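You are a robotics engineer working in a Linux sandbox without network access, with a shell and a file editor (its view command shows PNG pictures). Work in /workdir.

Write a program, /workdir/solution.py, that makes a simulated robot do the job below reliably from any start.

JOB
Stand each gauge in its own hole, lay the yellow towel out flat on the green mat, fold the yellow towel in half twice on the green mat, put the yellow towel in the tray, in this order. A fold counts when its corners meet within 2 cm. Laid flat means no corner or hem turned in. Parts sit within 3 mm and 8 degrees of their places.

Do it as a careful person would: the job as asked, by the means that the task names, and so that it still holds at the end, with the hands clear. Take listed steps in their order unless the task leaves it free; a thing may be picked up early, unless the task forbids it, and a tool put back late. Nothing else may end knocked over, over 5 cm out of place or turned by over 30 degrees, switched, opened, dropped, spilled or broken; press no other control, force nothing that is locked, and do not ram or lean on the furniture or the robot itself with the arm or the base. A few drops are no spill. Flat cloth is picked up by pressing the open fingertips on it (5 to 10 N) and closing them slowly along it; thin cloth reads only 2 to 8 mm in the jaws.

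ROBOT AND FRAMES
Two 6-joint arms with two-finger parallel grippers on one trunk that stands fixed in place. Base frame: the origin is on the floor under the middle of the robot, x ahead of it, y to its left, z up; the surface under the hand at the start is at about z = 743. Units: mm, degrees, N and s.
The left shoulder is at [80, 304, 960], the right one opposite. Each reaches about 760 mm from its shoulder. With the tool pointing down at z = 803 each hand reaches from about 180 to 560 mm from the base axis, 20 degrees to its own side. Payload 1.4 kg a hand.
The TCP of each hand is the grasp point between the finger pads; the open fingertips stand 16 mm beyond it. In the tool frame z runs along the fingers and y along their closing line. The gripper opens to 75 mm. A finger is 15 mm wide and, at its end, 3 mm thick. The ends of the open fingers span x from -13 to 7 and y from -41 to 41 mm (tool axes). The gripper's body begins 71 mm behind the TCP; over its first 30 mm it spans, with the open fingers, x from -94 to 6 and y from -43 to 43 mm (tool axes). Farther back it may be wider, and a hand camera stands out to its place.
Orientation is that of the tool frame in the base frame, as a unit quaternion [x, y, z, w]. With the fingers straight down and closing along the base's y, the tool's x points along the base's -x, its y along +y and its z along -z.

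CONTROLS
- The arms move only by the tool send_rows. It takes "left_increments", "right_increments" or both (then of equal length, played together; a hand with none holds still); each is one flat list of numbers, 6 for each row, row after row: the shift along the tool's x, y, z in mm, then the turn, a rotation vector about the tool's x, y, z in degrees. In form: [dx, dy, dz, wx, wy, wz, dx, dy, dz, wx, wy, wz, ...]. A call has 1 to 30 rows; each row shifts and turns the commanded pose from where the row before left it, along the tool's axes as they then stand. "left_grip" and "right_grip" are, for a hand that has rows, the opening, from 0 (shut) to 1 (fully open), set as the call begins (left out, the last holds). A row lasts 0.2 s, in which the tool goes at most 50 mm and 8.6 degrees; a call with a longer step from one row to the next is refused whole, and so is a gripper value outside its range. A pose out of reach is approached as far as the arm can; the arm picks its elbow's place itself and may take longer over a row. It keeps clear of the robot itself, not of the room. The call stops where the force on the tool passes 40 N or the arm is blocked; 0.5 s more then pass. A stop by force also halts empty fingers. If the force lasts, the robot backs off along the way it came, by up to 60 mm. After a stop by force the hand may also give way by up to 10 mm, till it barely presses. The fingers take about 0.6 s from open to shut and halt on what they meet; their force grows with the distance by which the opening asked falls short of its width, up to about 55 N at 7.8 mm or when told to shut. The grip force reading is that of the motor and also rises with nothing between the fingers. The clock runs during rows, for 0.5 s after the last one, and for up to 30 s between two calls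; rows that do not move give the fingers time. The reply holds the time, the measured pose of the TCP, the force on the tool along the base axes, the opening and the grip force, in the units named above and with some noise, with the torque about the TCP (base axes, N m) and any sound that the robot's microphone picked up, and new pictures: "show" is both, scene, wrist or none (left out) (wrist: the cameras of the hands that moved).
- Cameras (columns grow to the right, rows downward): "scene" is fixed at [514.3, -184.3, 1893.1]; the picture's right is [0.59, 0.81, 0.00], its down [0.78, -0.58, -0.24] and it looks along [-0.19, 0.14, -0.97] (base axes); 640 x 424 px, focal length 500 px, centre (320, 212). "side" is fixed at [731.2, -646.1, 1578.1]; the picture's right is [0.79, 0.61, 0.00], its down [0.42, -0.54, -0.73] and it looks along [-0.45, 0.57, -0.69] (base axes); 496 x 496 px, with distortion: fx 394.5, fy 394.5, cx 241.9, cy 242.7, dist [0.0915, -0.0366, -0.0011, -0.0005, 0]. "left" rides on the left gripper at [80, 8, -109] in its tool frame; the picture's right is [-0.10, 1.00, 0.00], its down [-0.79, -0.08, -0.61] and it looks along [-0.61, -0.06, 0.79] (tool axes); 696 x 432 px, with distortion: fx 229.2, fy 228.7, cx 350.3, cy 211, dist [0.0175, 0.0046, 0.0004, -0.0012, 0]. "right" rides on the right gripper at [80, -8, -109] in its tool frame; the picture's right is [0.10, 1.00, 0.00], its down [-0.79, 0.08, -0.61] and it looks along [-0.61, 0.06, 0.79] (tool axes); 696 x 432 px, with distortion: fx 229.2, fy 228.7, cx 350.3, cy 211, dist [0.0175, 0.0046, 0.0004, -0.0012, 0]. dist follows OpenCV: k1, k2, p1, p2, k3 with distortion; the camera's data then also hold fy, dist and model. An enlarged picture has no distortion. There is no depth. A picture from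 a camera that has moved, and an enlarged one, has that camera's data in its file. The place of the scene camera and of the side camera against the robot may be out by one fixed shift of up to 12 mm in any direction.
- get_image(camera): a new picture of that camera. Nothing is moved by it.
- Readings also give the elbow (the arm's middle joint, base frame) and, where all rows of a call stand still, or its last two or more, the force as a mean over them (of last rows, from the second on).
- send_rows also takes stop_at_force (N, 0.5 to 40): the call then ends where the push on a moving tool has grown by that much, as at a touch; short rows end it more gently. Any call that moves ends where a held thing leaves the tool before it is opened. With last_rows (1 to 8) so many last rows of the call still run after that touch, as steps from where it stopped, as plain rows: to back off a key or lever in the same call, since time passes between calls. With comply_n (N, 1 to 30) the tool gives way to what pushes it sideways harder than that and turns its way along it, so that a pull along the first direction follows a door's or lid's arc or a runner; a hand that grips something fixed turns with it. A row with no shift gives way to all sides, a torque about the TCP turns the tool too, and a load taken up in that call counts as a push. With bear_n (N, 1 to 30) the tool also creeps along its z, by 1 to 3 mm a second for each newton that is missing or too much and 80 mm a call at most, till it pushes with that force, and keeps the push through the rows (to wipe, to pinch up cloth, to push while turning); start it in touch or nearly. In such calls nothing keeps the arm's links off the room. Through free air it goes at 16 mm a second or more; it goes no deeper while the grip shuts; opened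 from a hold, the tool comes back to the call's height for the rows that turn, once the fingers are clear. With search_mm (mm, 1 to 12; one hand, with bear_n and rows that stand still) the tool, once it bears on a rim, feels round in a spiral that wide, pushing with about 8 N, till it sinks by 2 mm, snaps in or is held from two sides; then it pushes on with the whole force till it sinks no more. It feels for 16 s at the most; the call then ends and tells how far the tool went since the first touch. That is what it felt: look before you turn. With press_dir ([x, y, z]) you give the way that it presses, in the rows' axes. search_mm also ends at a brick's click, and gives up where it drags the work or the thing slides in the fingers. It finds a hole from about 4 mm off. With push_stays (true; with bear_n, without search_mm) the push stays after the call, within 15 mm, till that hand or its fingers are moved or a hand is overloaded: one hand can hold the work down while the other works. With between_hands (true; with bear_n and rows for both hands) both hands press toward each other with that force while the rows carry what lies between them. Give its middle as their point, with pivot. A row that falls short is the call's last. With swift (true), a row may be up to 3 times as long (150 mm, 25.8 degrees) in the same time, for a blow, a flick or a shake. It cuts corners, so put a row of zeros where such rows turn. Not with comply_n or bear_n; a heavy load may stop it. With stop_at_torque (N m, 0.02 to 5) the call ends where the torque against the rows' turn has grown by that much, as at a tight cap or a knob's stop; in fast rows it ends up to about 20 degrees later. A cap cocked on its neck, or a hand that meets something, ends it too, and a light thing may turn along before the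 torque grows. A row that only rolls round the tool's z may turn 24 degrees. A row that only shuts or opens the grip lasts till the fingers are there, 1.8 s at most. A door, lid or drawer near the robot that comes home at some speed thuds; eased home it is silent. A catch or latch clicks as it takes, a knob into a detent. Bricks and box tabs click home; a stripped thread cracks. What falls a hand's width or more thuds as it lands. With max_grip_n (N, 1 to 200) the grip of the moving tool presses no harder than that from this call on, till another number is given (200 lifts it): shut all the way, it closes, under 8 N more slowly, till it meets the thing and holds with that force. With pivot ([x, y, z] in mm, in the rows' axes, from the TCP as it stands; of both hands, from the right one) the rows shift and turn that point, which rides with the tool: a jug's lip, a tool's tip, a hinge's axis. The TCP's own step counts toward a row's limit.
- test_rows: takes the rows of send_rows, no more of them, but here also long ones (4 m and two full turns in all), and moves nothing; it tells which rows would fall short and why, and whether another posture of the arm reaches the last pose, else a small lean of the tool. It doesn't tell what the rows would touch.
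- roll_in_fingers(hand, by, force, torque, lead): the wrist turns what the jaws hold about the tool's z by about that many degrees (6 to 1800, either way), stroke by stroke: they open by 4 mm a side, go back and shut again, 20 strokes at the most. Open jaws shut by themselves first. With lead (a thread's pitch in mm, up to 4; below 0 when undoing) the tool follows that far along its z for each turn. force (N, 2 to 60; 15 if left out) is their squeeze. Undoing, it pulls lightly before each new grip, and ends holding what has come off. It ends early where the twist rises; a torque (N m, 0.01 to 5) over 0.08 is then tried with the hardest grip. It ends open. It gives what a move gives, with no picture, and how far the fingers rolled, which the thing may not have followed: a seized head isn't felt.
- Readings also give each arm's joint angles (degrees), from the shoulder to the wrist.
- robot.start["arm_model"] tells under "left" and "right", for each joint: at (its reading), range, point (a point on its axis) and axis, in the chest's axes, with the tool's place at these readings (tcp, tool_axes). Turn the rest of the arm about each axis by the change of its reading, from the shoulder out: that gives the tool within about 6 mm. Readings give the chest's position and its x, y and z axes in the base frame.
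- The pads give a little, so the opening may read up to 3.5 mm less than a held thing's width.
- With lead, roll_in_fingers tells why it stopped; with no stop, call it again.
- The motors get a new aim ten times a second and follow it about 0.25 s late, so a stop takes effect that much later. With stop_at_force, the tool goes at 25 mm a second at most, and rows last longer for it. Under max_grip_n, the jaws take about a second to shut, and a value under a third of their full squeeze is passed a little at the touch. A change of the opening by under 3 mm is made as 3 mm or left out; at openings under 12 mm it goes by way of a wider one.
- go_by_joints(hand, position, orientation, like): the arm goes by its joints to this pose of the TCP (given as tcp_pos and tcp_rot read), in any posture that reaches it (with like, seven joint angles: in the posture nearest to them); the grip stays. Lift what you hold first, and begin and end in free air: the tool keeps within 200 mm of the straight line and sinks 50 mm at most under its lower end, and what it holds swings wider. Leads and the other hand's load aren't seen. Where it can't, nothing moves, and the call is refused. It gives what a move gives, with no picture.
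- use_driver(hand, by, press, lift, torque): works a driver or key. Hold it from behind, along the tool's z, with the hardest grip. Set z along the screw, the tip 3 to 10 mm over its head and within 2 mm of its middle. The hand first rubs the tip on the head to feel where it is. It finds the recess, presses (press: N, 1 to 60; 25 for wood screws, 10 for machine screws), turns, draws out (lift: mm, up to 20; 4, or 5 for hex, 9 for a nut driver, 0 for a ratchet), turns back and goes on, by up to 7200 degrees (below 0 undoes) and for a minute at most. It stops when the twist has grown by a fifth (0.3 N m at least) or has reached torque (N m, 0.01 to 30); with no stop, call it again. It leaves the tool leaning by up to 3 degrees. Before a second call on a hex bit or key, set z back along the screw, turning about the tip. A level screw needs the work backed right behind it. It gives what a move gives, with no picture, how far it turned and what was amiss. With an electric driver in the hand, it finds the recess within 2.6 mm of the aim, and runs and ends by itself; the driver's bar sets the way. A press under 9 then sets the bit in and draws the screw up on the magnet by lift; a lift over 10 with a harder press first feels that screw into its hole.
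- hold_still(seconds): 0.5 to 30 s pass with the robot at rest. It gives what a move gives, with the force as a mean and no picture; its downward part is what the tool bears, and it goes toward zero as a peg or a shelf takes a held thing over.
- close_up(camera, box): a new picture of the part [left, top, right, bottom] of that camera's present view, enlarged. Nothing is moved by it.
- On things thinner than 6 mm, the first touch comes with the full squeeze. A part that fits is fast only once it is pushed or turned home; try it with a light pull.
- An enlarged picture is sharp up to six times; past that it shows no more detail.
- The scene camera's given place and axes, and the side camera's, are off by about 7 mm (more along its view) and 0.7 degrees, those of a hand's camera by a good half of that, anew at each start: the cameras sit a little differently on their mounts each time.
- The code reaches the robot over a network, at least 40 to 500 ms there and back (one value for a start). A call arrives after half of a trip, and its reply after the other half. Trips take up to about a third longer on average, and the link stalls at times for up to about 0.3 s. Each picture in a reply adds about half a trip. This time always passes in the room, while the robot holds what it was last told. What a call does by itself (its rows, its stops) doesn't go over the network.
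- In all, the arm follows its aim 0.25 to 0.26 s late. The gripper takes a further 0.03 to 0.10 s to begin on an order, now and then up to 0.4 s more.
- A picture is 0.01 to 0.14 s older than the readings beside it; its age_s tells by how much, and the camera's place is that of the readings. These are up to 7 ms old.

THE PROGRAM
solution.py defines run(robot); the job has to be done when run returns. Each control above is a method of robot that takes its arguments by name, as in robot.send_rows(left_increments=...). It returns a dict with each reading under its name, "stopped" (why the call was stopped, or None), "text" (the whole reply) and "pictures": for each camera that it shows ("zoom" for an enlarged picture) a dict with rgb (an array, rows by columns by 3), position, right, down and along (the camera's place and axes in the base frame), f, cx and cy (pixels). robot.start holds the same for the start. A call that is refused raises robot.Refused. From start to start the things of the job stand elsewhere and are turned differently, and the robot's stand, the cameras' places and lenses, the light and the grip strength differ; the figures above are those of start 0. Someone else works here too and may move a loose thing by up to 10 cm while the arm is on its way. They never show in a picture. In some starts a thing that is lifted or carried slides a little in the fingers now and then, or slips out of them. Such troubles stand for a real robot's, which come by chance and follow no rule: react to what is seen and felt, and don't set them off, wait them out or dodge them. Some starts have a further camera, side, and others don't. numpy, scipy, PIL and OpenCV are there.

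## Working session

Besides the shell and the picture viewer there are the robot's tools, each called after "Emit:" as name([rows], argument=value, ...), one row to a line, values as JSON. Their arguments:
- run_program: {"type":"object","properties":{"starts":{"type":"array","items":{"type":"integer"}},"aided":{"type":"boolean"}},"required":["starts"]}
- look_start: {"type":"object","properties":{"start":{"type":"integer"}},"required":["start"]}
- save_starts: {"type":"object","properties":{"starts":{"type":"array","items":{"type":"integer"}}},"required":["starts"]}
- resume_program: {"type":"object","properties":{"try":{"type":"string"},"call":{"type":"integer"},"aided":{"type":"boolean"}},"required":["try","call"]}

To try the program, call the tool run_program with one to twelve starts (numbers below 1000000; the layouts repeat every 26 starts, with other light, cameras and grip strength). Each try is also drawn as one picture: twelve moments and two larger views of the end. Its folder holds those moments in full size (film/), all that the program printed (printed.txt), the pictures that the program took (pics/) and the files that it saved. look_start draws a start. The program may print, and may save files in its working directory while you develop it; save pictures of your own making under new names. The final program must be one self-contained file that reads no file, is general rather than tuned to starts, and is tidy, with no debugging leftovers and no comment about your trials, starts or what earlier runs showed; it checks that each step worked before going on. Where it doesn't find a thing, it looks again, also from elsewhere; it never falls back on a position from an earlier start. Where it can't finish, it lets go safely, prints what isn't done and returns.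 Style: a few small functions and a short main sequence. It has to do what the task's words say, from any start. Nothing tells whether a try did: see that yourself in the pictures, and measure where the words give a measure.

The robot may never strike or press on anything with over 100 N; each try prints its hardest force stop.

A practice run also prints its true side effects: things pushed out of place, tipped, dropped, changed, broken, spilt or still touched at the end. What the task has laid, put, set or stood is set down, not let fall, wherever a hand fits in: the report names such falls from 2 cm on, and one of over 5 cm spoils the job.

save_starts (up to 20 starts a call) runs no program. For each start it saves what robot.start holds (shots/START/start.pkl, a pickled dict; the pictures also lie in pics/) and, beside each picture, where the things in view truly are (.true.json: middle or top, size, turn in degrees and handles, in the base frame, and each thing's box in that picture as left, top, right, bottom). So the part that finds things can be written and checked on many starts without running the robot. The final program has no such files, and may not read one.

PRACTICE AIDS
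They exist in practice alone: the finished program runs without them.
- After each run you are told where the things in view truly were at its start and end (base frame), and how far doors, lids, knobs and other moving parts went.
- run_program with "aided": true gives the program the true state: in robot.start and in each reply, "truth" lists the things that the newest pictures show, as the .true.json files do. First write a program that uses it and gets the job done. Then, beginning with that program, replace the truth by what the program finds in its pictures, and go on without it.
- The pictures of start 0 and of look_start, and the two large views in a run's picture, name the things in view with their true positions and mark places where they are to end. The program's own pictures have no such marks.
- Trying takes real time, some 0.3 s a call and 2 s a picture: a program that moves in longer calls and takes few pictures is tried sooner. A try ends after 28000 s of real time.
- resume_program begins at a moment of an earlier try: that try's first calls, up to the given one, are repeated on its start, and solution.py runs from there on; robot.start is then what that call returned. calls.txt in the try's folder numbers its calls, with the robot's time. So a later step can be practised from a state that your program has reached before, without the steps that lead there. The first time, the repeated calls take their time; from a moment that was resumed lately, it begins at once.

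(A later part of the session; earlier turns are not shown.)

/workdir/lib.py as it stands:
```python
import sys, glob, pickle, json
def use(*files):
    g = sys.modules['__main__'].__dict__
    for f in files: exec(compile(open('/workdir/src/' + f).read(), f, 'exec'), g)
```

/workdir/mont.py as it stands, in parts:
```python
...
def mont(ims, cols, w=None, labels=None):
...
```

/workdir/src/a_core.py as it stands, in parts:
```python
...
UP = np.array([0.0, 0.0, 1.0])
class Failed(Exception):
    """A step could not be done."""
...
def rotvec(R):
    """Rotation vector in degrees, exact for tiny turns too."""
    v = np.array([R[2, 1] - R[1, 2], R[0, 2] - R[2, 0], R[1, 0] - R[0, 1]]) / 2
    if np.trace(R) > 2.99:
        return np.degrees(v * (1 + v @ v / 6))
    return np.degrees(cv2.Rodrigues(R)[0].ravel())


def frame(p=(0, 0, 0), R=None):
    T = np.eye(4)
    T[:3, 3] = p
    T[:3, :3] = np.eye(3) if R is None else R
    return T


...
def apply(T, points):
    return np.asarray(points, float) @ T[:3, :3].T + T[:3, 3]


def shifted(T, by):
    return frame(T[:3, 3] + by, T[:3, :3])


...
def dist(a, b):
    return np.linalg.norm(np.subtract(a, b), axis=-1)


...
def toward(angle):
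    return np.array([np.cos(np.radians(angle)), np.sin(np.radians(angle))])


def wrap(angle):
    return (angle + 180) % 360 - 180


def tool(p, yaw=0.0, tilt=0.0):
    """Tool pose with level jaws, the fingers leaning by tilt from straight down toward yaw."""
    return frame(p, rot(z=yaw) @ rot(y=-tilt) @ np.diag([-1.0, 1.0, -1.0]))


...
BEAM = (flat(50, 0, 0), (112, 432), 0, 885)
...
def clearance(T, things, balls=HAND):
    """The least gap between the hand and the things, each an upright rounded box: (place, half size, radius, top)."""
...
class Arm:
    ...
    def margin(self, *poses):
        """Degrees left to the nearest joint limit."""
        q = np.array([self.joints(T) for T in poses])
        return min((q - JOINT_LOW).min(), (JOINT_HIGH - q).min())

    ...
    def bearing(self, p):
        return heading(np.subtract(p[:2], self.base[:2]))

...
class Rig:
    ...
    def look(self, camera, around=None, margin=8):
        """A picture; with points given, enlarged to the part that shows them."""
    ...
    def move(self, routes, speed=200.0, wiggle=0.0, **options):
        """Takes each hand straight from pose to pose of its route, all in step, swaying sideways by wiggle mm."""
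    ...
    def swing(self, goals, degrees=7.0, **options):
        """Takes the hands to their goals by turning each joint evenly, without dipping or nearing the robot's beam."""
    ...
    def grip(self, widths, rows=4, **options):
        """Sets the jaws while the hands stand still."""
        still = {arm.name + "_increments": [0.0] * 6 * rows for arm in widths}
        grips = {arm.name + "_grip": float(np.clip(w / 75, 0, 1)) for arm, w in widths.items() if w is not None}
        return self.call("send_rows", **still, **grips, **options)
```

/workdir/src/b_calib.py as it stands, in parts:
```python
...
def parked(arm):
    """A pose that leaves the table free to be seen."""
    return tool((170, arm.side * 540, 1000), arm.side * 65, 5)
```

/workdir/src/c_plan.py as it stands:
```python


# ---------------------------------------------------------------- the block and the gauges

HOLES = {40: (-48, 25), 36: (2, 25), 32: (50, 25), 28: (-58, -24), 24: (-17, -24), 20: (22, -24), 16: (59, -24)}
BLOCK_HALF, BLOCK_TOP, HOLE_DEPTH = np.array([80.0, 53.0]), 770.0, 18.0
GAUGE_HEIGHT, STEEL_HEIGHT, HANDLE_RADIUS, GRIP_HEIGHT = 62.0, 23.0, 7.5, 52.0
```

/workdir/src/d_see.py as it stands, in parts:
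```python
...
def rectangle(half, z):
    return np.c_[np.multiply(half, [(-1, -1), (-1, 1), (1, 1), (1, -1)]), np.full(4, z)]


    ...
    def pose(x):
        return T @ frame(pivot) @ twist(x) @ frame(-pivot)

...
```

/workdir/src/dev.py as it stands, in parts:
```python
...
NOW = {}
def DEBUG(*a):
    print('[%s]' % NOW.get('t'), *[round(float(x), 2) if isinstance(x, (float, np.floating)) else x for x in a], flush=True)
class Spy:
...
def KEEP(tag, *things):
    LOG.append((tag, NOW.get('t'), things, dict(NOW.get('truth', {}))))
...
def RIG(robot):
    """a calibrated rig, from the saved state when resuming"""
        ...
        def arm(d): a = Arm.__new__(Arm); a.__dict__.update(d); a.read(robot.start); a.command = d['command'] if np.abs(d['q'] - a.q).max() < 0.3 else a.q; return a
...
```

Emit:
run_program(starts=[7,4,11,0,18,16], aided=true)

```text
start 7: the program ran to its end; ended at 295 s after 193 calls; force stops 0; side effects: none; picture: runs/025_start7/film.png
truly, at the start (base frame, mm): oak block middle [613.0, 405.0, 755.0], turned 13.0 degrees; sixteen millimetre gauge middle [356.0, 399.0, 771.0], turned 4.0 degrees; twenty millimetre gauge middle [457.0, 529.0, 771.0], turned -146.0 degrees; twenty-four millimetre gauge middle [474.0, 462.0, 771.0], turned 29.0 degrees; twenty-eight millimetre gauge middle [400.0, 371.0, 771.0], turned 151.0 degrees; thirty-two millimetre gauge middle [360.0, 500.0, 771.0], turned -91.0 degrees; thirty-six millimetre gauge middle [525.0, 589.0, 771.0], turned 156.0 degrees; forty millimetre gauge middle [330.0, 564.0, 771.0], turned -46.0 degrees; yellow towel middle [376.0, -97.0, 762.0], its own corners [[378.0, -144.0, 744.0], [473.0, -140.0, 744.0], [461.0, -54.0, 744.0], [324.0, 23.0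, 744.0]], 31% lying open; green mat top [555.0, 50.0, 743.0], turned -90.0 degrees; tray top [470.0, -335.0, 744.0], turned -90.0 degrees
truly, at the end (base frame, mm): oak block middle [613.0, 405.0, 755.0], turned 13.0 degrees; sixteen millimetre gauge middle [676.0, 395.0, 783.0], turned -35.0 degrees; twenty millimetre gauge middle [641.0, 387.0, 783.0], turned -166.0 degrees; twenty-four millimetre gauge middle [601.0, 378.0, 783.0], turned 19.0 degrees; twenty-eight millimetre gauge middle [562.0, 368.0, 783.0], turned 151.0 degrees; thirty-two millimetre gauge middle [656.0, 440.0, 783.0], turned -119.0 degrees; thirty-six millimetre gauge middle [609.0, 429.0, 783.0], turned 135.0 degrees; forty millimetre gauge middle [560.0, 418.0, 783.0], turned -86.0 degrees; yellow towel middle [376.0, -97.0, 762.0], its own corners [[378.0, -144.0, 744.0], [473.0, -140.0, 744.0], [461.0, -54.0, 744.0], [324.0, 23.0, 744.0]], 31% lying open; green mat top [555.0, 50.0, 743.0], turned -90.0 degrees; tray top [470.0, -335.0, 744.0], turned -90.0 degrees; tray middle [470.0, -335.0, 755.0], turned -90.0 degrees
[17 23s] calib [557.2  50.5   0.1] 0.69 5 5
[193 290s] DONE
real 419 cpu 26

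start 4: the program ran to its end; ended at 355 s after 260 calls; force stops 0; side effects: none; picture: runs/025_start4/film.png
truly, at the start (base frame, mm): oak block middle [679.0, 353.0, 755.0], turned 178.0 degrees; sixteen millimetre gauge middle [439.0, 467.0, 771.0], turned 74.0 degrees; twenty millimetre gauge middle [564.0, 293.0, 771.0], turned 139.0 degrees; twenty-four millimetre gauge middle [562.0, 474.0, 771.0], turned -24.0 degrees; twenty-eight millimetre gauge middle [441.0, 277.0, 771.0], turned -48.0 degrees; thirty-two millimetre gauge middle [380.0, 414.0, 771.0], turned -161.0 degrees; thirty-six millimetre gauge middle [448.0, 389.0, 771.0], turned 69.0 degrees; forty millimetre gauge middle [522.0, 356.0, 771.0], turned -177.0 degrees; yellow towel middle [391.0, -194.0, 760.0], its own corners [[364.0, -223.0, 744.0], [447.0, -329.0, 769.0], [454.0, -222.0, 744.0], [340.0, -50.0, 744.0]], 31% lying open; green mat top [555.0, -50.0, 743.0], turned -90.0 degrees; tray top [470.0, -435.0, 744.0], turned -90.0 degrees; tray middle [470.0, -435.0, 755.0], turned -90.0 degrees
truly, at the end (base frame, mm): oak block middle [675.0, 352.0, 755.0], turned 179.0 degrees; sixteen millimetre gauge middle [617.0, 377.0, 783.0], turned 54.0 degrees; twenty millimetre gauge middle [654.0, 377.0, 783.0], turned 155.0 degrees; twenty-four millimetre gauge middle [692.0, 375.0, 783.0], turned -44.0 degrees; twenty-eight millimetre gauge middle [733.0, 374.0, 783.0], turned -40.0 degrees; thirty-two millimetre gauge middle [624.0, 328.0, 783.0], turned 179.0 degrees; thirty-six millimetre gauge middle [672.0, 327.0, 783.0], turned 59.0 degrees; forty millimetre gauge middle [722.0, 325.0, 783.0], turned 172.0 degrees; yellow towel middle [391.0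, -194.0, 760.0], its own corners [[364.0, -223.0, 744.0], [447.0, -329.0, 769.0], [454.0, -222.0, 744.0], [340.0, -50.0, 744.0]], 31% lying open; green mat top [555.0, -50.0, 743.0], turned -90.0 degrees; tray top [470.0, -435.0, 744.0], turned -90.0 degrees; tray middle [470.0, -435.0, 755.0], turned -90.0 degrees
[17 21s] calib [555.5 -51.2  -0.2] 0.7 5 5
[260 354s] DONE
real 548 cpu 36

start 11: the program ran to its end; ended at 328 s after 190 calls; force stops 0; side effects: none; picture: runs/025_start11/film.png
truly, at the start (base frame, mm): oak block middle [524.0, 312.0, 755.0], turned -88.0 degrees; sixteen millimetre gauge middle [284.0, 328.0, 771.0], turned -32.0 degrees; twenty millimetre gauge middle [440.0, 390.0, 771.0], turned 6.0 degrees; twenty-four millimetre gauge middle [329.0, 330.0, 771.0], turned 0.0 degrees; twenty-eight millimetre gauge middle [270.0, 435.0, 771.0], turned -152.0 degrees; thirty-two millimetre gauge middle [649.0, 260.0, 771.0], turned 96.0 degrees; thirty-six millimetre gauge middle [583.0, 442.0, 771.0], turned -82.0 degrees; forty millimetre gauge middle [353.0, 250.0, 771.0], turned 29.0 degrees; yellow towel middle [303.0, -206.0, 764.0], its own corners [[284.0, -252.0, 744.0], [342.0, -322.0, 784.0], [300.0, -280.0, 792.0], [248.0, -70.0, 744.0]], 23% lying open; green mat top [505.0, -50.0, 743.0], turned -90.0 degrees; tray top [420.0, -435.0, 744.0], turned -90.0 degrees
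truly, at the end (base frame, mm): oak block middle [524.0, 312.0, 755.0], turned -88.0 degrees; sixteen millimetre gauge middle [502.0, 253.0, 783.0], turned -82.0 degrees; twenty millimetre gauge middle [501.0, 289.0, 783.0], turned 36.0 degrees; twenty-four millimetre gauge middle [500.0, 328.0, 783.0], turned 69.0 degrees; twenty-eight millimetre gauge middle [498.0, 369.0, 783.0], turned 159.0 degrees; thirty-two millimetre gauge middle [550.0, 263.0, 783.0], turned 96.0 degrees; thirty-six millimetre gauge middle [549.0, 311.0, 783.0], turned -102.0 degrees; forty millimetre gauge middle [547.0, 361.0, 783.0], turned 49.0 degrees; yellow towel middle [303.0, -206.0, 764.0], its own corners [[284.0, -252.0, 744.0], [342.0, -322.0, 784.0], [300.0, -280.0, 792.0], [248.0, -70.0, 744.0]], 23% lying open; green mat top [505.0, -50.0, 743.0], turned -90.0 degrees; tray top [420.0, -435.0, 744.0], turned -90.0 degrees; tray middle [420.0, -435.0, 755.0], turned -90.0 degrees
[17 26s] calib [508.4 -50.8   0.4] 0.63 5 5
[190 327s] DONE
real 459 cpu 27

start 0: the program ran to its end; ended at 295 s after 205 calls; force stops 0; side effects: none; picture: runs/025_start0/film.png
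truly, at the start (base frame, mm): oak block middle [548.0, 361.0, 755.0], turned 20.0 degrees; sixteen millimetre gauge middle [419.0, 350.0, 771.0], turned -100.0 degrees; twenty millimetre gauge middle [217.0, 445.0, 771.0], turned -179.0 degrees; twenty-four millimetre gauge middle [217.0, 301.0, 771.0], turned 148.0 degrees; twenty-eight millimetre gauge middle [251.0, 512.0, 771.0], turned 42.0 degrees; thirty-two millimetre gauge middle [412.0, 299.0, 771.0], turned -82.0 degrees; thirty-six millimetre gauge middle [451.0, 498.0, 771.0], turned 126.0 degrees; forty millimetre gauge middle [282.0, 368.0, 771.0], turned -151.0 degrees; yellow towel middle [333.0, -134.0, 763.0], its own corners [[322.0, -191.0, 744.0], [372.0, -224.0, 790.0], [435.0, -115.0, 744.0], [260.0, -10.0, 744.0]], 29% lying open; green mat top [455.0, 0.0, 743.0], turned -90.0 degrees; tray top [370.0, -385.0, 744.0], turned -90.0 degrees
truly, at the end (base frame, mm): oak block middle [548.0, 361.0, 755.0], turned 20.0 degrees; sixteen millimetre gauge middle [611.0, 359.0, 783.0], turned -100.0 degrees; twenty millimetre gauge middle [576.0, 346.0, 783.0], turned 80.0 degrees; twenty-four millimetre gauge middle [540.0, 332.0, 783.0], turned -115.0 degrees; twenty-eight millimetre gauge middle [501.0, 319.0, 783.0], turned -8.0 degrees; thirty-two millimetre gauge middle [586.0, 402.0, 783.0], turned -72.0 degrees; thirty-six millimetre gauge middle [540.0, 385.0, 783.0], turned 106.0 degrees; forty millimetre gauge middle [493.0, 368.0, 783.0], turned 159.0 degrees; yellow towel middle [333.0, -134.0, 763.0], its own corners [[322.0, -191.0, 744.0], [372.0, -224.0, 790.0], [435.0, -115.0, 744.0], [260.0, -10.0, 744.0]], 29% lying open; green mat top [455.0, 0.0, 743.0], turned -90.0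 degrees; tray top [370.0, -385.0, 744.0], turned -90.0 degrees; tray middle [370.0, -385.0, 755.0], turned -90.0 degrees
[17 22s] calib [455.9   0.    0.1] 0.7 5 5
[205 292s] DONE
real 451 cpu 31

start 18: the program ran to its end; ended at 340 s after 187 calls; force stops 0; side effects: none; picture: runs/025_start18/film.png
truly, at the start (base frame, mm): oak block middle [654.0, 356.0, 755.0], turned 4.0 degrees; sixteen millimetre gauge middle [326.0, 376.0, 771.0], turned -113.0 degrees; twenty millimetre gauge middle [506.0, 305.0, 771.0], turned 110.0 degrees; twenty-four millimetre gauge middle [402.0, 252.0, 771.0], turned 33.0 degrees; twenty-eight millimetre gauge middle [395.0, 340.0, 771.0], turned 58.0 degrees; thirty-two millimetre gauge middle [411.0, 416.0, 771.0], turned 69.0 degrees; thirty-six millimetre gauge middle [311.0, 284.0, 771.0], turned -136.0 degrees; forty millimetre gauge middle [575.0, 499.0, 771.0], turned -34.0 degrees; yellow towel middle [402.0, -143.0, 766.0], its own corners [[401.0, -181.0, 744.0], [500.0, -185.0, 784.0], [496.0, -116.0, 744.0], [310.0, -54.0, 744.0]], 23% lying open; green mat top [555.0, -50.0, 743.0], turned -90.0 degrees; tray top [470.0, -435.0, 744.0], turned -90.0 degrees; tray middle [470.0, -435.0, 755.0], turned -90.0 degrees
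truly, at the end (base frame, mm): oak block middle [653.0, 356.0, 755.0], turned 4.0 degrees; sixteen millimetre gauge middle [713.0, 336.0, 783.0], turned -83.0 degrees; twenty millimetre gauge middle [677.0, 333.0, 783.0], turned 120.0 degrees; twenty-four millimetre gauge middle [638.0, 331.0, 783.0], turned 43.0 degrees; twenty-eight millimetre gauge middle [597.0, 328.0, 783.0], turned 59.0 degrees; thirty-two millimetre gauge middle [701.0, 384.0, 783.0], turned 59.0 degrees; thirty-six millimetre gauge middle [653.0, 381.0, 783.0], turned -176.0 degrees; forty millimetre gauge middle [603.0, 377.0, 783.0], turned -44.0 degrees; yellow towel middle [402.0, -143.0, 766.0], its own corners [[401.0, -181.0, 744.0], [500.0, -185.0, 784.0], [496.0, -116.0, 744.0], [310.0, -54.0, 744.0]], 23% lying open; green mat top [555.0, -50.0, 743.0], turned -90.0 degrees; tray top [470.0, -435.0, 744.0], turned -90.0 degrees; tray middle [470.0, -435.0, 755.0], turned -90.0 degrees
[17 27s] calib [555.7 -48.9   0.3] 0.63 5 5
[187 335s] DONE
real 470 cpu 25

start 16: the program ran to its end; ended at 283 s after 180 calls; force stops 0; side effects: none; picture: runs/025_start16/film.png
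truly, at the start (base frame, mm): oak block middle [639.0, 259.0, 755.0], turned 136.0 degrees; sixteen millimetre gauge middle [361.0, 229.0, 771.0], turned -38.0 degrees; twenty millimetre gauge middle [303.0, 198.0, 771.0], turned 21.0 degrees; twenty-four millimetre gauge middle [476.0, 416.0, 771.0], turned 136.0 degrees; twenty-eight millimetre gauge middle [528.0, 446.0, 771.0], turned -130.0 degrees; thirty-two millimetre gauge middle [425.0, 320.0, 771.0], turned 65.0 degrees; thirty-six millimetre gauge middle [412.0, 209.0, 771.0], turned 164.0 degrees; forty millimetre gauge middle [487.0, 249.0, 771.0], turned -88.0 degrees; yellow towel middle [377.0, -183.0, 764.0], its own corners [[352.0, -234.0, 744.0], [488.0, -223.0, 750.0], [464.0, -162.0, 744.0], [279.0, -76.0, 741.0]], 27% lying open; green mat top [555.0, -100.0, 743.0], turned -90.0 degrees; tray top [470.0, -485.0, 744.0], turned -90.0 degrees
truly, at the end (base frame, mm): oak block middle [639.0, 259.0, 755.0], turned 136.0 degrees; sixteen millimetre gauge middle [614.0, 318.0, 783.0], turned -58.0 degrees; twenty millimetre gauge middle [640.0, 292.0, 783.0], turned 31.0 degrees; twenty-four millimetre gauge middle [667.0, 264.0, 783.0], turned 137.0 degrees; twenty-eight millimetre gauge middle [696.0, 236.0, 783.0], turned -150.0 degrees; thirty-two millimetre gauge middle [585.0, 276.0, 783.0], turned 65.0 degrees; thirty-six millimetre gauge middle [619.0, 243.0, 783.0], turned 154.0 degrees; forty millimetre gauge middle [655.0, 208.0, 783.0], turned -88.0 degrees; yellow towel middle [377.0, -183.0, 764.0], its own corners [[352.0, -234.0, 744.0], [488.0, -223.0, 750.0], [464.0, -162.0, 744.0], [279.0, -76.0, 741.0]], 27% lying open; green mat top [555.0, -100.0, 743.0], turned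 -90.0 degrees; tray top [470.0, -485.0, 744.0], turned -90.0 degrees; tray middle [470.0, -485.0, 755.0], turned -90.0 degrees
[17 21s] calib [ 556.1 -100.6   -0.3] 0.65 5 5
[180 279s] DONE
real 414 cpu 24
```

```bash
cd /workdir; cat mont.py; ls runs | tr '\n' ' ' | cut -c1-2500; ls runs/013_start6 runs/013_start6/pics | head -50; ls v | tail -30 | tr '\n' ' '
```

```text
import cv2, numpy as np, sys
def mont(ims, cols, w=None, labels=None):
    if w is None: w=ims[0].shape[1]
    out=[]
    for i,im in enumerate(ims):
        h=int(round(im.shape[0]*w/im.shape[1]))
        a=cv2.resize(im,(w,h),interpolation=cv2.INTER_AREA if w<im.shape[1] else cv2.INTER_CUBIC)
        if labels: cv2.putText(a,str(labels[i]),(4,18),0,0.55,(0,0,255),2)
        out.append(a)
    H=max(a.shape[0] for a in out)
    out=[np.pad(a,((0,H-a.shape[0]),(0,0),(0,0))) for a in out]
    while len(out)%cols: out.append(np.zeros_like(out[0]))
    return np.vstack([np.hstack(out[i:i+cols]) for i in range(0,len(out),cols)])
if __name__=='__main__':
    out,cols,w=sys.argv[1],int(sys.argv[2]),int(sys.argv[3])
    fs=sys.argv[4:]
    cv2.imwrite(out,mont([cv2.imread(f) for f in fs],cols,w,[f.split('/')[-1][:-4] for f in fs]))
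003_start0 004_start0 004_start1 004_start2 004_start5 005_start1 005_start3 006_start17 006_start19 006_start2 006_start20 006_start33 006_start36 006_start40 006_start41 006_start49 006_start51 006_start53 006_start8 007_start0 007_start1 007_start2 007_start3 008_start17 008_start19 008_start20 008_start33 008_start40 008_start49 009_start1 009_start13 009_start6 010_start1 010_start13 010_start6 011_start6 012_start1 012_start24 012_start6 013_start1 013_start13 013_start24 013_start6 014_start6 015_start0 015_start10 015_start4 016_start0 016_start7 017_start0 017_start7 018_start0 018_start10 018_start7 019_start0 019_start7 020_start0 020_start7 021_start1 021_start11 021_start12 021_start2 021_start3 021_start5 021_start7 021_start9 022_start11 023_start0 023_start11 023_start14 023_start2 023_start20 023_start3 023_start4 023_start7 024_start0 024_start11 024_start20 024_start3 024_start4 024_start7 025_start0 025_start11 025_start16 025_start18 025_start4 025_start7 
runs/013_start6:
calls.txt
film
film.png
log.pkl
pics
printed.txt
solution.py

runs/013_start6/pics:
000_left.json
000_left.png
000_right.json
000_right.png
000_scene.json
000_scene.png
000_side.json
000_side.png
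002_left.json
002_left.png
003_right.json
003_right.png
006_left.json
006_left.png
007_right.json
007_right.png
009_left.json
009_left.png
011_right.json
011_right.png
013_left.json
013_left.png
014_right.json
014_right.png
017_left.json
017_left.png
018_right.json
018_right.png
021_scene.json
021_scene.png
022_side.json
022_side.png
023_scene.json
023_scene.png
031_right.json
031_right.png
037_scene.json
037_scene.png
041_left.json
041_left.png
a.png b.png c.png m0.png m1.png 
```

```bash
cd /workdir; ls runs/013_start6/pics | grep png | tail -8; cat > t40.py <<'E'
import cv2, numpy as np, json, glob
from mont import mont
ims=[];lab=[]
for s in range(0,12):
    im=cv2.imread(f'shots/{s}/pics/000_scene.png') 
    t=json.load(open(glob.glob(f'shots/{s}/pics/000_scene*true.json')[0]))
    t=t if isinstance(t,list) else t.get('things',t)
    for x in t:
        if x['name']=='yellow towel':
            b=x['box']; cx,cy=(b[0]+b[2])//2,(b[1]+b[3])//2
            ims.append(cv2.resize(im[max(int(cy)-60,0):int(cy)+60,max(int(cx)-70,0):int(cx)+70],(420,360),interpolation=cv2.INTER_CUBIC)); lab.append(s)
            if s==0: print(x)
cv2.imwrite('v/a.png',mont(ims,4,350,lab))
E
python3 t40.py; ls shots/0 shots/0/pics
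```

```text
022_side.png
023_scene.png
031_right.png
037_scene.png
041_left.png
049_left.png
060_scene.png
071_scene.png
{'name': 'yellow towel', 'centre': [333.0, -134.0, 763.0], 'corners': [[260.0, -10.0, 744.0], [240.0, -131.0, 770.0], [352.0, -234.0, 749.0], [456.0, -123.0, 758.0]], 'top_z': 801.0, 'own_corners': [[322.0, -191.0, 744.0], [372.0, -224.0, 790.0], [435.0, -115.0, 744.0], [260.0, -10.0, 744.0]], 'lies_open': 0.29, 'box': [253, 199, 337, 296]}
shots/0:
pics
start.pkl

shots/0/pics:
000_left.json
000_left.png
000_left.true.json
000_right.json
000_right.png
000_right.true.json
000_scene.json
000_scene.png
000_scene.true.json
000_side.json
000_side.png
000_side.true.json
```

View /workdir/runs/013_start6/film.png

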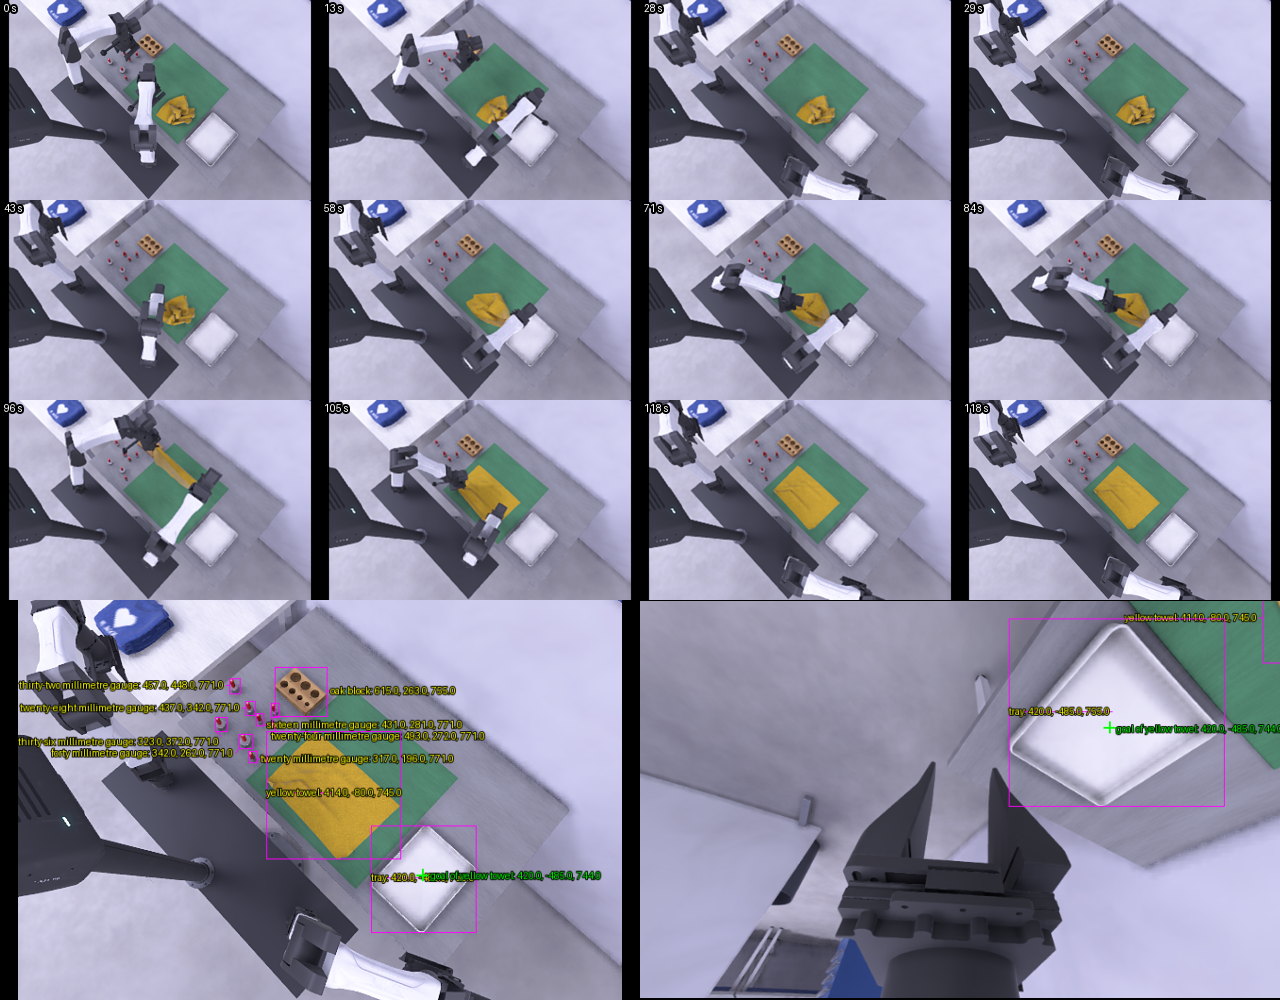

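View /workdir/v/a.png

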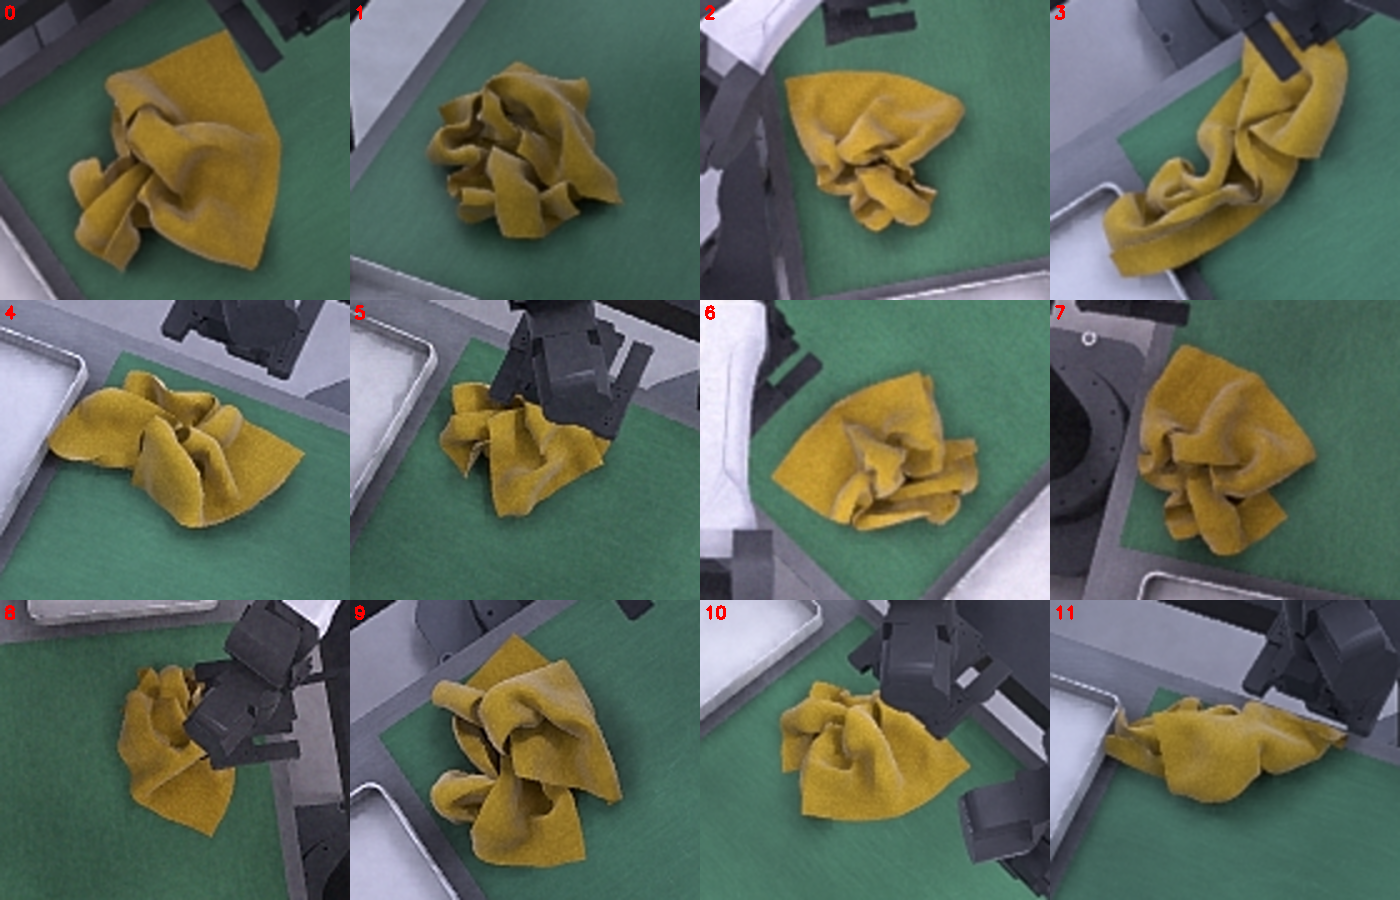

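```bash
cd /workdir; python3 mont.py v/b.png 2 696 runs/013_start6/pics/031_right.png runs/013_start6/pics/041_left.png runs/013_start6/pics/049_left.png runs/013_start6/pics/071_scene.png
```

```text
(no output)
```

View /workdir/v/b.png

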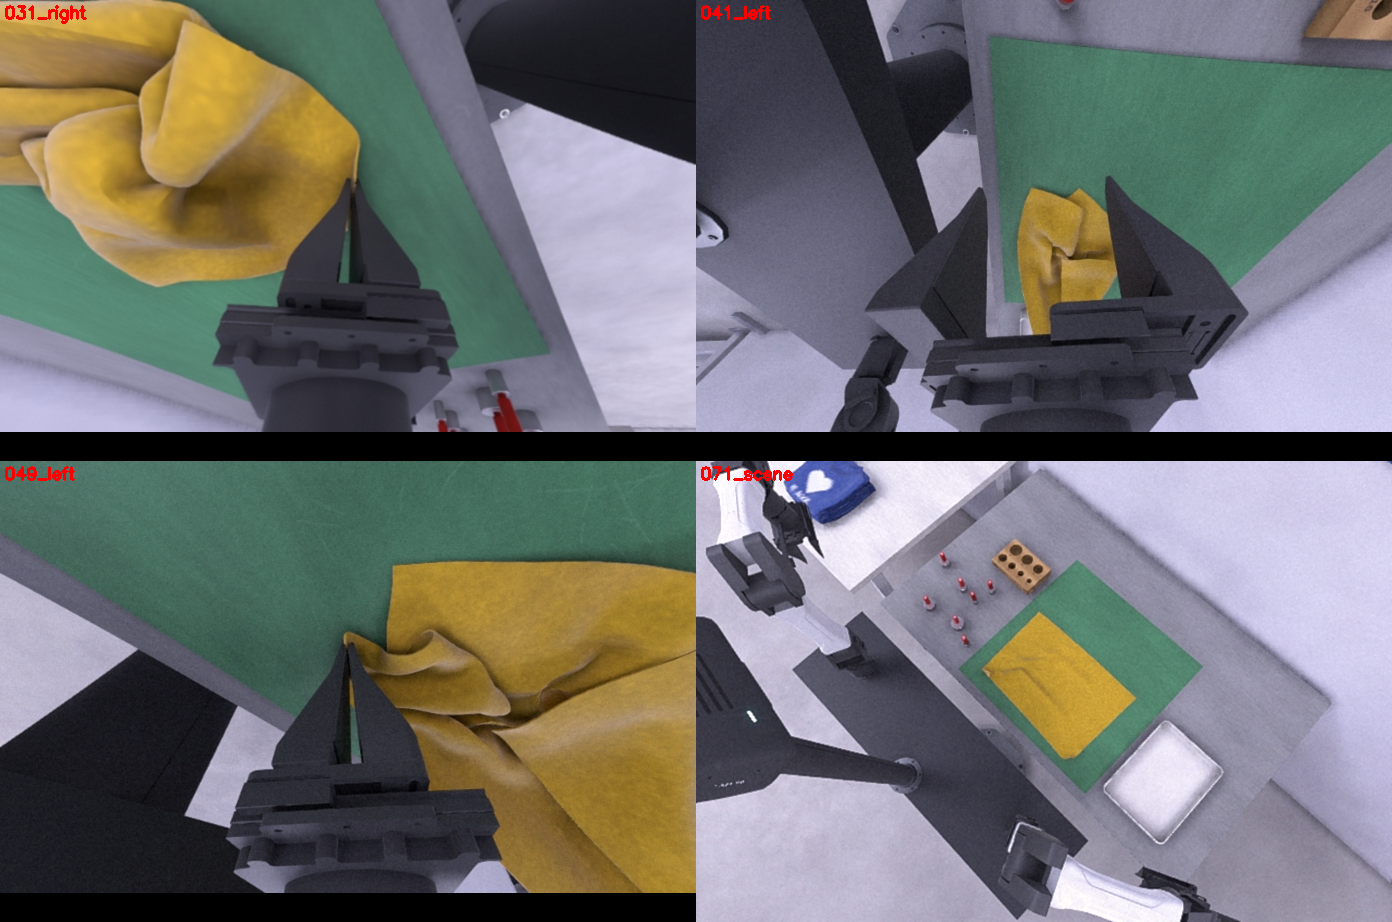

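```bash
cd /workdir; tail -4 runs/013_start6/calls.txt; tail -3 runs/013_start6/printed.txt; tail -2 runs/013_start1/calls.txt;  tail -3 runs/013_start1/printed.txt; tail -2 runs/013_start24/calls.txt; tail -3 runs/013_start24/printed.txt; ls -la state | awk '{print $8,$9}' | tr '\n' ' '; cat show.py show2.py
```

```text
51 110.8 s send_rows
52 113.0 s send_rows
53 117.5 s send_rows
54 117.9 s get_image
[54 118s] towel [[297, 93, 744], [546, 117, 744], [548, -281, 744], [283, -254, 757]] 0.96
[54 118s] [250, 398, 266, 347, 450, 454]
real 252 cpu 2
52 100.8 s send_rows
53 100.9 s get_image
[53 101s] towel [[284, 159, 744], [517, 150, 744], [550, -234, 744], [286, -213, 756]] 0.95
[53 101s] [233, 385, 265, 372, 474, 430]
real 235 cpu 2
52 109.9 s send_rows
53 110.2 s get_image
[53 110s] towel [[261, 181, 744], [508, 194, 745], [543, -197, 744], [279, -191, 761]] 0.94
[53 110s] [247, 392, 264, 372, 471, 448]
real 236 cpu 2
  13:13 . 13:23 .. 13:13 0.pkl 11:15 1.pkl 10:45 10.pkl 13:13 11.pkl 11:16 12.pkl 09:40 13.pkl 11:54 14.pkl 13:13 16.pkl 13:13 18.pkl 11:53 2.pkl 12:29 20.pkl 09:40 24.pkl 12:29 3.pkl 13:13 4.pkl 11:16 5.pkl 09:40 6.pkl 13:13 7.pkl 11:15 9.pkl from lib import *
use('a_core.py','dev.py')
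from mont import mont
out,cols,w,tags,sl=sys.argv[1],int(sys.argv[2]),int(sys.argv[3]),sys.argv[4].split(','),sys.argv[5]
ims=[];lab=[]
for run in sys.argv[6:]:
    L=[(tag,t,th) for tag,t,th,T in LOAD('runs/'+run) if tag in tags]
    for tag,t,th in eval('L['+sl+']'):
        ims.append([v for v in th if isinstance(v,View)][0].rgb[:,:,::-1]);lab.append('%s %s %s %s'%(run[9:],tag,t,th[0] if isinstance(th[0],(int,str)) else ''))
cv2.imwrite(out,mont(ims,cols,w,lab))
from lib import *
use('a_core.py','b_calib.py','c_plan.py','d_see.py','dev.py')
from mont import mont
out,cols,w=sys.argv[1],int(sys.argv[2]),int(sys.argv[3])
ims=[];lab=[]
for spec in sys.argv[4:]:
    run,calls=spec.split(':'); L=LOAD('runs/'+run)
    for c in calls.split(','):
        for tag,t,th,T in L:
            if t.split()[0]==c and any(isinstance(v,View) for v in th):
                v=[v for v in th if isinstance(v,View)][0]; im=v.rgb[:,:,::-1].copy()
                poses=[x for x in th if isinstance(x,np.ndarray) and x.shape==(4,4)]
                if tag in('both','block'):
                    for p in v.pixels(apply(poses[0],block_edges(v,poses[0])[:,:3])): cv2.circle(im,tuple(np.int32(p)),1,(255,0,0),-1)
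                if tag in('both','over','around','gauge','fallen'):
                    for p in v.pixels(apply(poses[-1],handle_edges(v,poses[-1])[:,:3])): cv2.circle(im,tuple(np.int32(p)),1,(0,255,0),-1)
                ims.append(im);lab.append('%s %s %s'%(run[9:],tag,t)); break
cv2.imwrite(out,mont(ims,cols,w,lab))
```

```bash
cd /workdir; rm state/{1,10,12,13,24,5,6,9}.pkl; cat > src/w0.py <<'E'


TIP = np.array([3.0, 0.0, 16.0])


def tip_pose(p, yaw, tilt):
    return tool(p, yaw, tilt) @ frame(-TIP)


def tip(arm):
    return apply(arm.pose, TIP)


def towel(rig, tag='top'):
    v = rig.look('scene', rectangle((300, 330), 743) + np.r_[rig.mat[:2], 0]); KEEP(tag, v)
    t = NOW['truth']['yellow towel']
    C = np.array(t['own_corners'])
    DEBUG(tag, C.astype(int).tolist(), t['lies_open'], [int(dist(C[i], C[(i + 1) % 4])) for i in range(4)])
    return C


def best_pose(arm, p, yaws, tilts=(0, 5, 10, 15, 20, 25, 30, 35, 40, 50, 60, 70, 80)):
    for tilt in tilts:
        c = [(-abs(wrap(y - arm.bearing(p))), y) for y in yaws if arm.margin(tip_pose(p, y, tilt), tip_pose(p + UP * 60, y, tilt)) > 6
             and clearance(tip_pose(p, y, tilt), [BEAM]) > 15]
        if c: return tip_pose(p, max(c)[1], tilt)
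    raise Failed('reach')


def edge_pose(arm, corner, inward, inset=16):
    return best_pose(arm, np.r_[corner[:2] + inset * toward(inward), 743.5], [inward + 90, inward - 90])


def tipview(rig, arm, tag='tip', r=30):
    KEEP(tag, '%.1f' % arm.width, rig.look(arm.name, apply(arm.pose, np.array([[0, -r, 16], [0, r, 16], [0, 0, -25]]))))


def press(rig, poses, opening, force=7):
    rig.swing({a: shifted(T, UP * 70) for a, T in poses.items()}, grips=dict.fromkeys(poses, opening))
    rig.move({a: [shifted(T, UP * 25)] for a, T in poses.items()}, 100)
    rig.move({a: [shifted(T, UP * 8)] for a, T in poses.items()}, 40)
    for a in poses: a.load = -force
    rig.move({a: [shifted(T, UP * -2)] for a, T in poses.items()}, 20, pressing=True)
    for a in poses:
        DEBUG('pressed', tip(a) - apply(poses[a], TIP), rotvec(poses[a][:3, :3].T @ a.pose[:3, :3]), NOW['reply'][a.name + '_wrist_force'])


def lift(rig, arms, by=40):
    for a in arms: a.load = 0.0
    rig.move({a: [shifted(a.pose, UP * by)] for a in arms}, 60)
E
cat > src/w1.py <<'E'


def main(robot):
    rig = RIG(robot); L, R = rig.arms
    C = towel(rig)
    for a, p, inward, opening, inset in ((R, C[2], 135, 44, 16), (L, C[1], -135, 30, 10), (R, (C[2] + C[3]) / 2, 90, 40, 12)):
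        T = edge_pose(a, p, inward, inset)
        press(rig, {a: T}, opening); tipview(rig, a)
        for w in (opening * 0.66, opening * 0.4, 0):
            rig.grip({a: w}, 3, max_grip_n=45); tipview(rig, a)
        DEBUG('shut', tip(a) - apply(T, TIP), a.width)
        lift(rig, [a]); tipview(rig, a)
        towel(rig)
        rig.move({a: [shifted(T, 6 * UP)]}, 40)
        rig.grip({a: 40}, 3); tipview(rig, a)
        lift(rig, [a], 60); tipview(rig, a, r=60)
        rig.swing({a: parked(a)})
        C = towel(rig)
E
./build.sh a_core.py b_calib.py c_plan.py d_see.py dev.py y0.py w0.py w1.py
```

```text
(no output)
```

Emit:
resume_program(try="013_start6", call=54, aided=true)

```text
start 6: the program ran to its end; ended at 271 s after 84 calls; force stops 0; side effects: none; picture: runs/026_start6/film.png
truly, at the start (base frame, mm): oak block middle [615.0, 263.0, 755.0], turned -90.0 degrees; sixteen millimetre gauge middle [431.0, 281.0, 771.0], turned 95.0 degrees; twenty millimetre gauge middle [317.0, 196.0, 771.0], turned -107.0 degrees; twenty-four millimetre gauge middle [493.0, 272.0, 771.0], turned -29.0 degrees; twenty-eight millimetre gauge middle [437.0, 342.0, 771.0], turned 105.0 degrees; thirty-two millimetre gauge middle [457.0, 448.0, 771.0], turned -61.0 degrees; thirty-six millimetre gauge middle [323.0, 372.0, 771.0], turned 26.0 degrees; forty millimetre gauge middle [342.0, 262.0, 771.0], turned -32.0 degrees; yellow towel middle [394.0, -228.0, 760.0], its own corners [[396.0, -276.0, 744.0], [481.0, -288.0, 772.0], [519.0, -178.0, 744.0], [282.0, -127.0, 744.0]], 32% lying open; green mat top [505.0, -100.0, 743.0], turned -90.0 degrees; tray top [420.0, -485.0, 744.0], turned -90.0 degrees
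truly, at the end (base frame, mm): oak block middle [615.0, 263.0, 755.0], turned -90.0 degrees; sixteen millimetre gauge middle [431.0, 281.0, 771.0], turned 95.0 degrees; twenty millimetre gauge middle [317.0, 196.0, 771.0], turned -107.0 degrees; twenty-four millimetre gauge middle [493.0, 272.0, 771.0], turned -29.0 degrees; twenty-eight millimetre gauge middle [437.0, 342.0, 771.0], turned 105.0 degrees; thirty-two millimetre gauge middle [457.0, 448.0, 771.0], turned -61.0 degrees; thirty-six millimetre gauge middle [323.0, 372.0, 771.0], turned 26.0 degrees; forty millimetre gauge middle [342.0, 262.0, 771.0], turned -32.0 degrees; yellow towel middle [423.0, -106.0, 746.0], its own corners [[288.0, 81.0, 744.0], [553.0, 92.0, 744.0], [542.0, -302.0, 744.0], [314.0, -285.0, 758.0]], 92% lying open; green mat top [505.0, -100.0, 743.0], turned -90.0 degrees; tray top [420.0, -485.0, 744.0], turned -90.0 degrees; tray middle [420.0, -485.0, 755.0], turned -90.0 degrees
[17 145s] calib [ 505.4 -101.3   -0.1] 0.69 5 5
[21 151s] top [[297, 93, 744], [546, 117, 744], [548, -281, 744], [283, -254, 757]] 0.96 [250, 398, 266, 347]
[25 166s] pressed [-3.2  0.4 -2.6] [-0.5  0.2 -0.1] [-0.6, -0.6, 10.8]
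[32 172s] shut [-11.5   6.3  -2.5] 2.0
[35 176s] top [[297, 93, 744], [553, 106, 744], [524, -260, 777], [292, -259, 757]] 0.94 [256, 368, 232, 352]
[42 191s] top [[297, 93, 744], [553, 105, 744], [555, -285, 746], [298, -265, 757]] 0.96 [256, 390, 258, 358]
[46 205s] pressed [-3.6  2.6 -3.8] [ 0.4  1.  -0.2] [7.5, -3.3, 12.1]
[53 216s] shut [-10.3  -4.2  -3.6] 0.0
[56 220s] top [[297, 93, 744], [553, 107, 744], [555, -285, 746], [298, -265, 757]] 0.97 [256, 392, 258, 358]
[63 236s] top [[297, 93, 744], [553, 107, 744], [555, -285, 746], [298, -265, 757]] 0.97 [256, 392, 258, 358]
[67 247s] pressed [-2.3 -1.4 -1.8] [0.  0.4 0.2] [0.8, 0.8, 12.8]
[74 254s] shut [-1.9 -3.8 -1.7] 2.0
[77 258s] top [[288, 81, 744], [553, 91, 744], [538, -301, 744], [316, -287, 757]] 0.91 [265, 392, 222, 369]
[84 271s] top [[288, 81, 744], [553, 92, 744], [542, -302, 744], [314, -285, 758]] 0.92 [265, 394, 229, 367]
real 217 cpu 3
```

```bash
cd /workdir; python3 show.py v/a.png 7 220 tip : 026_start6; python3 show.py v/b.png 4 400 top : 026_start6
```

```text
(no output)
```

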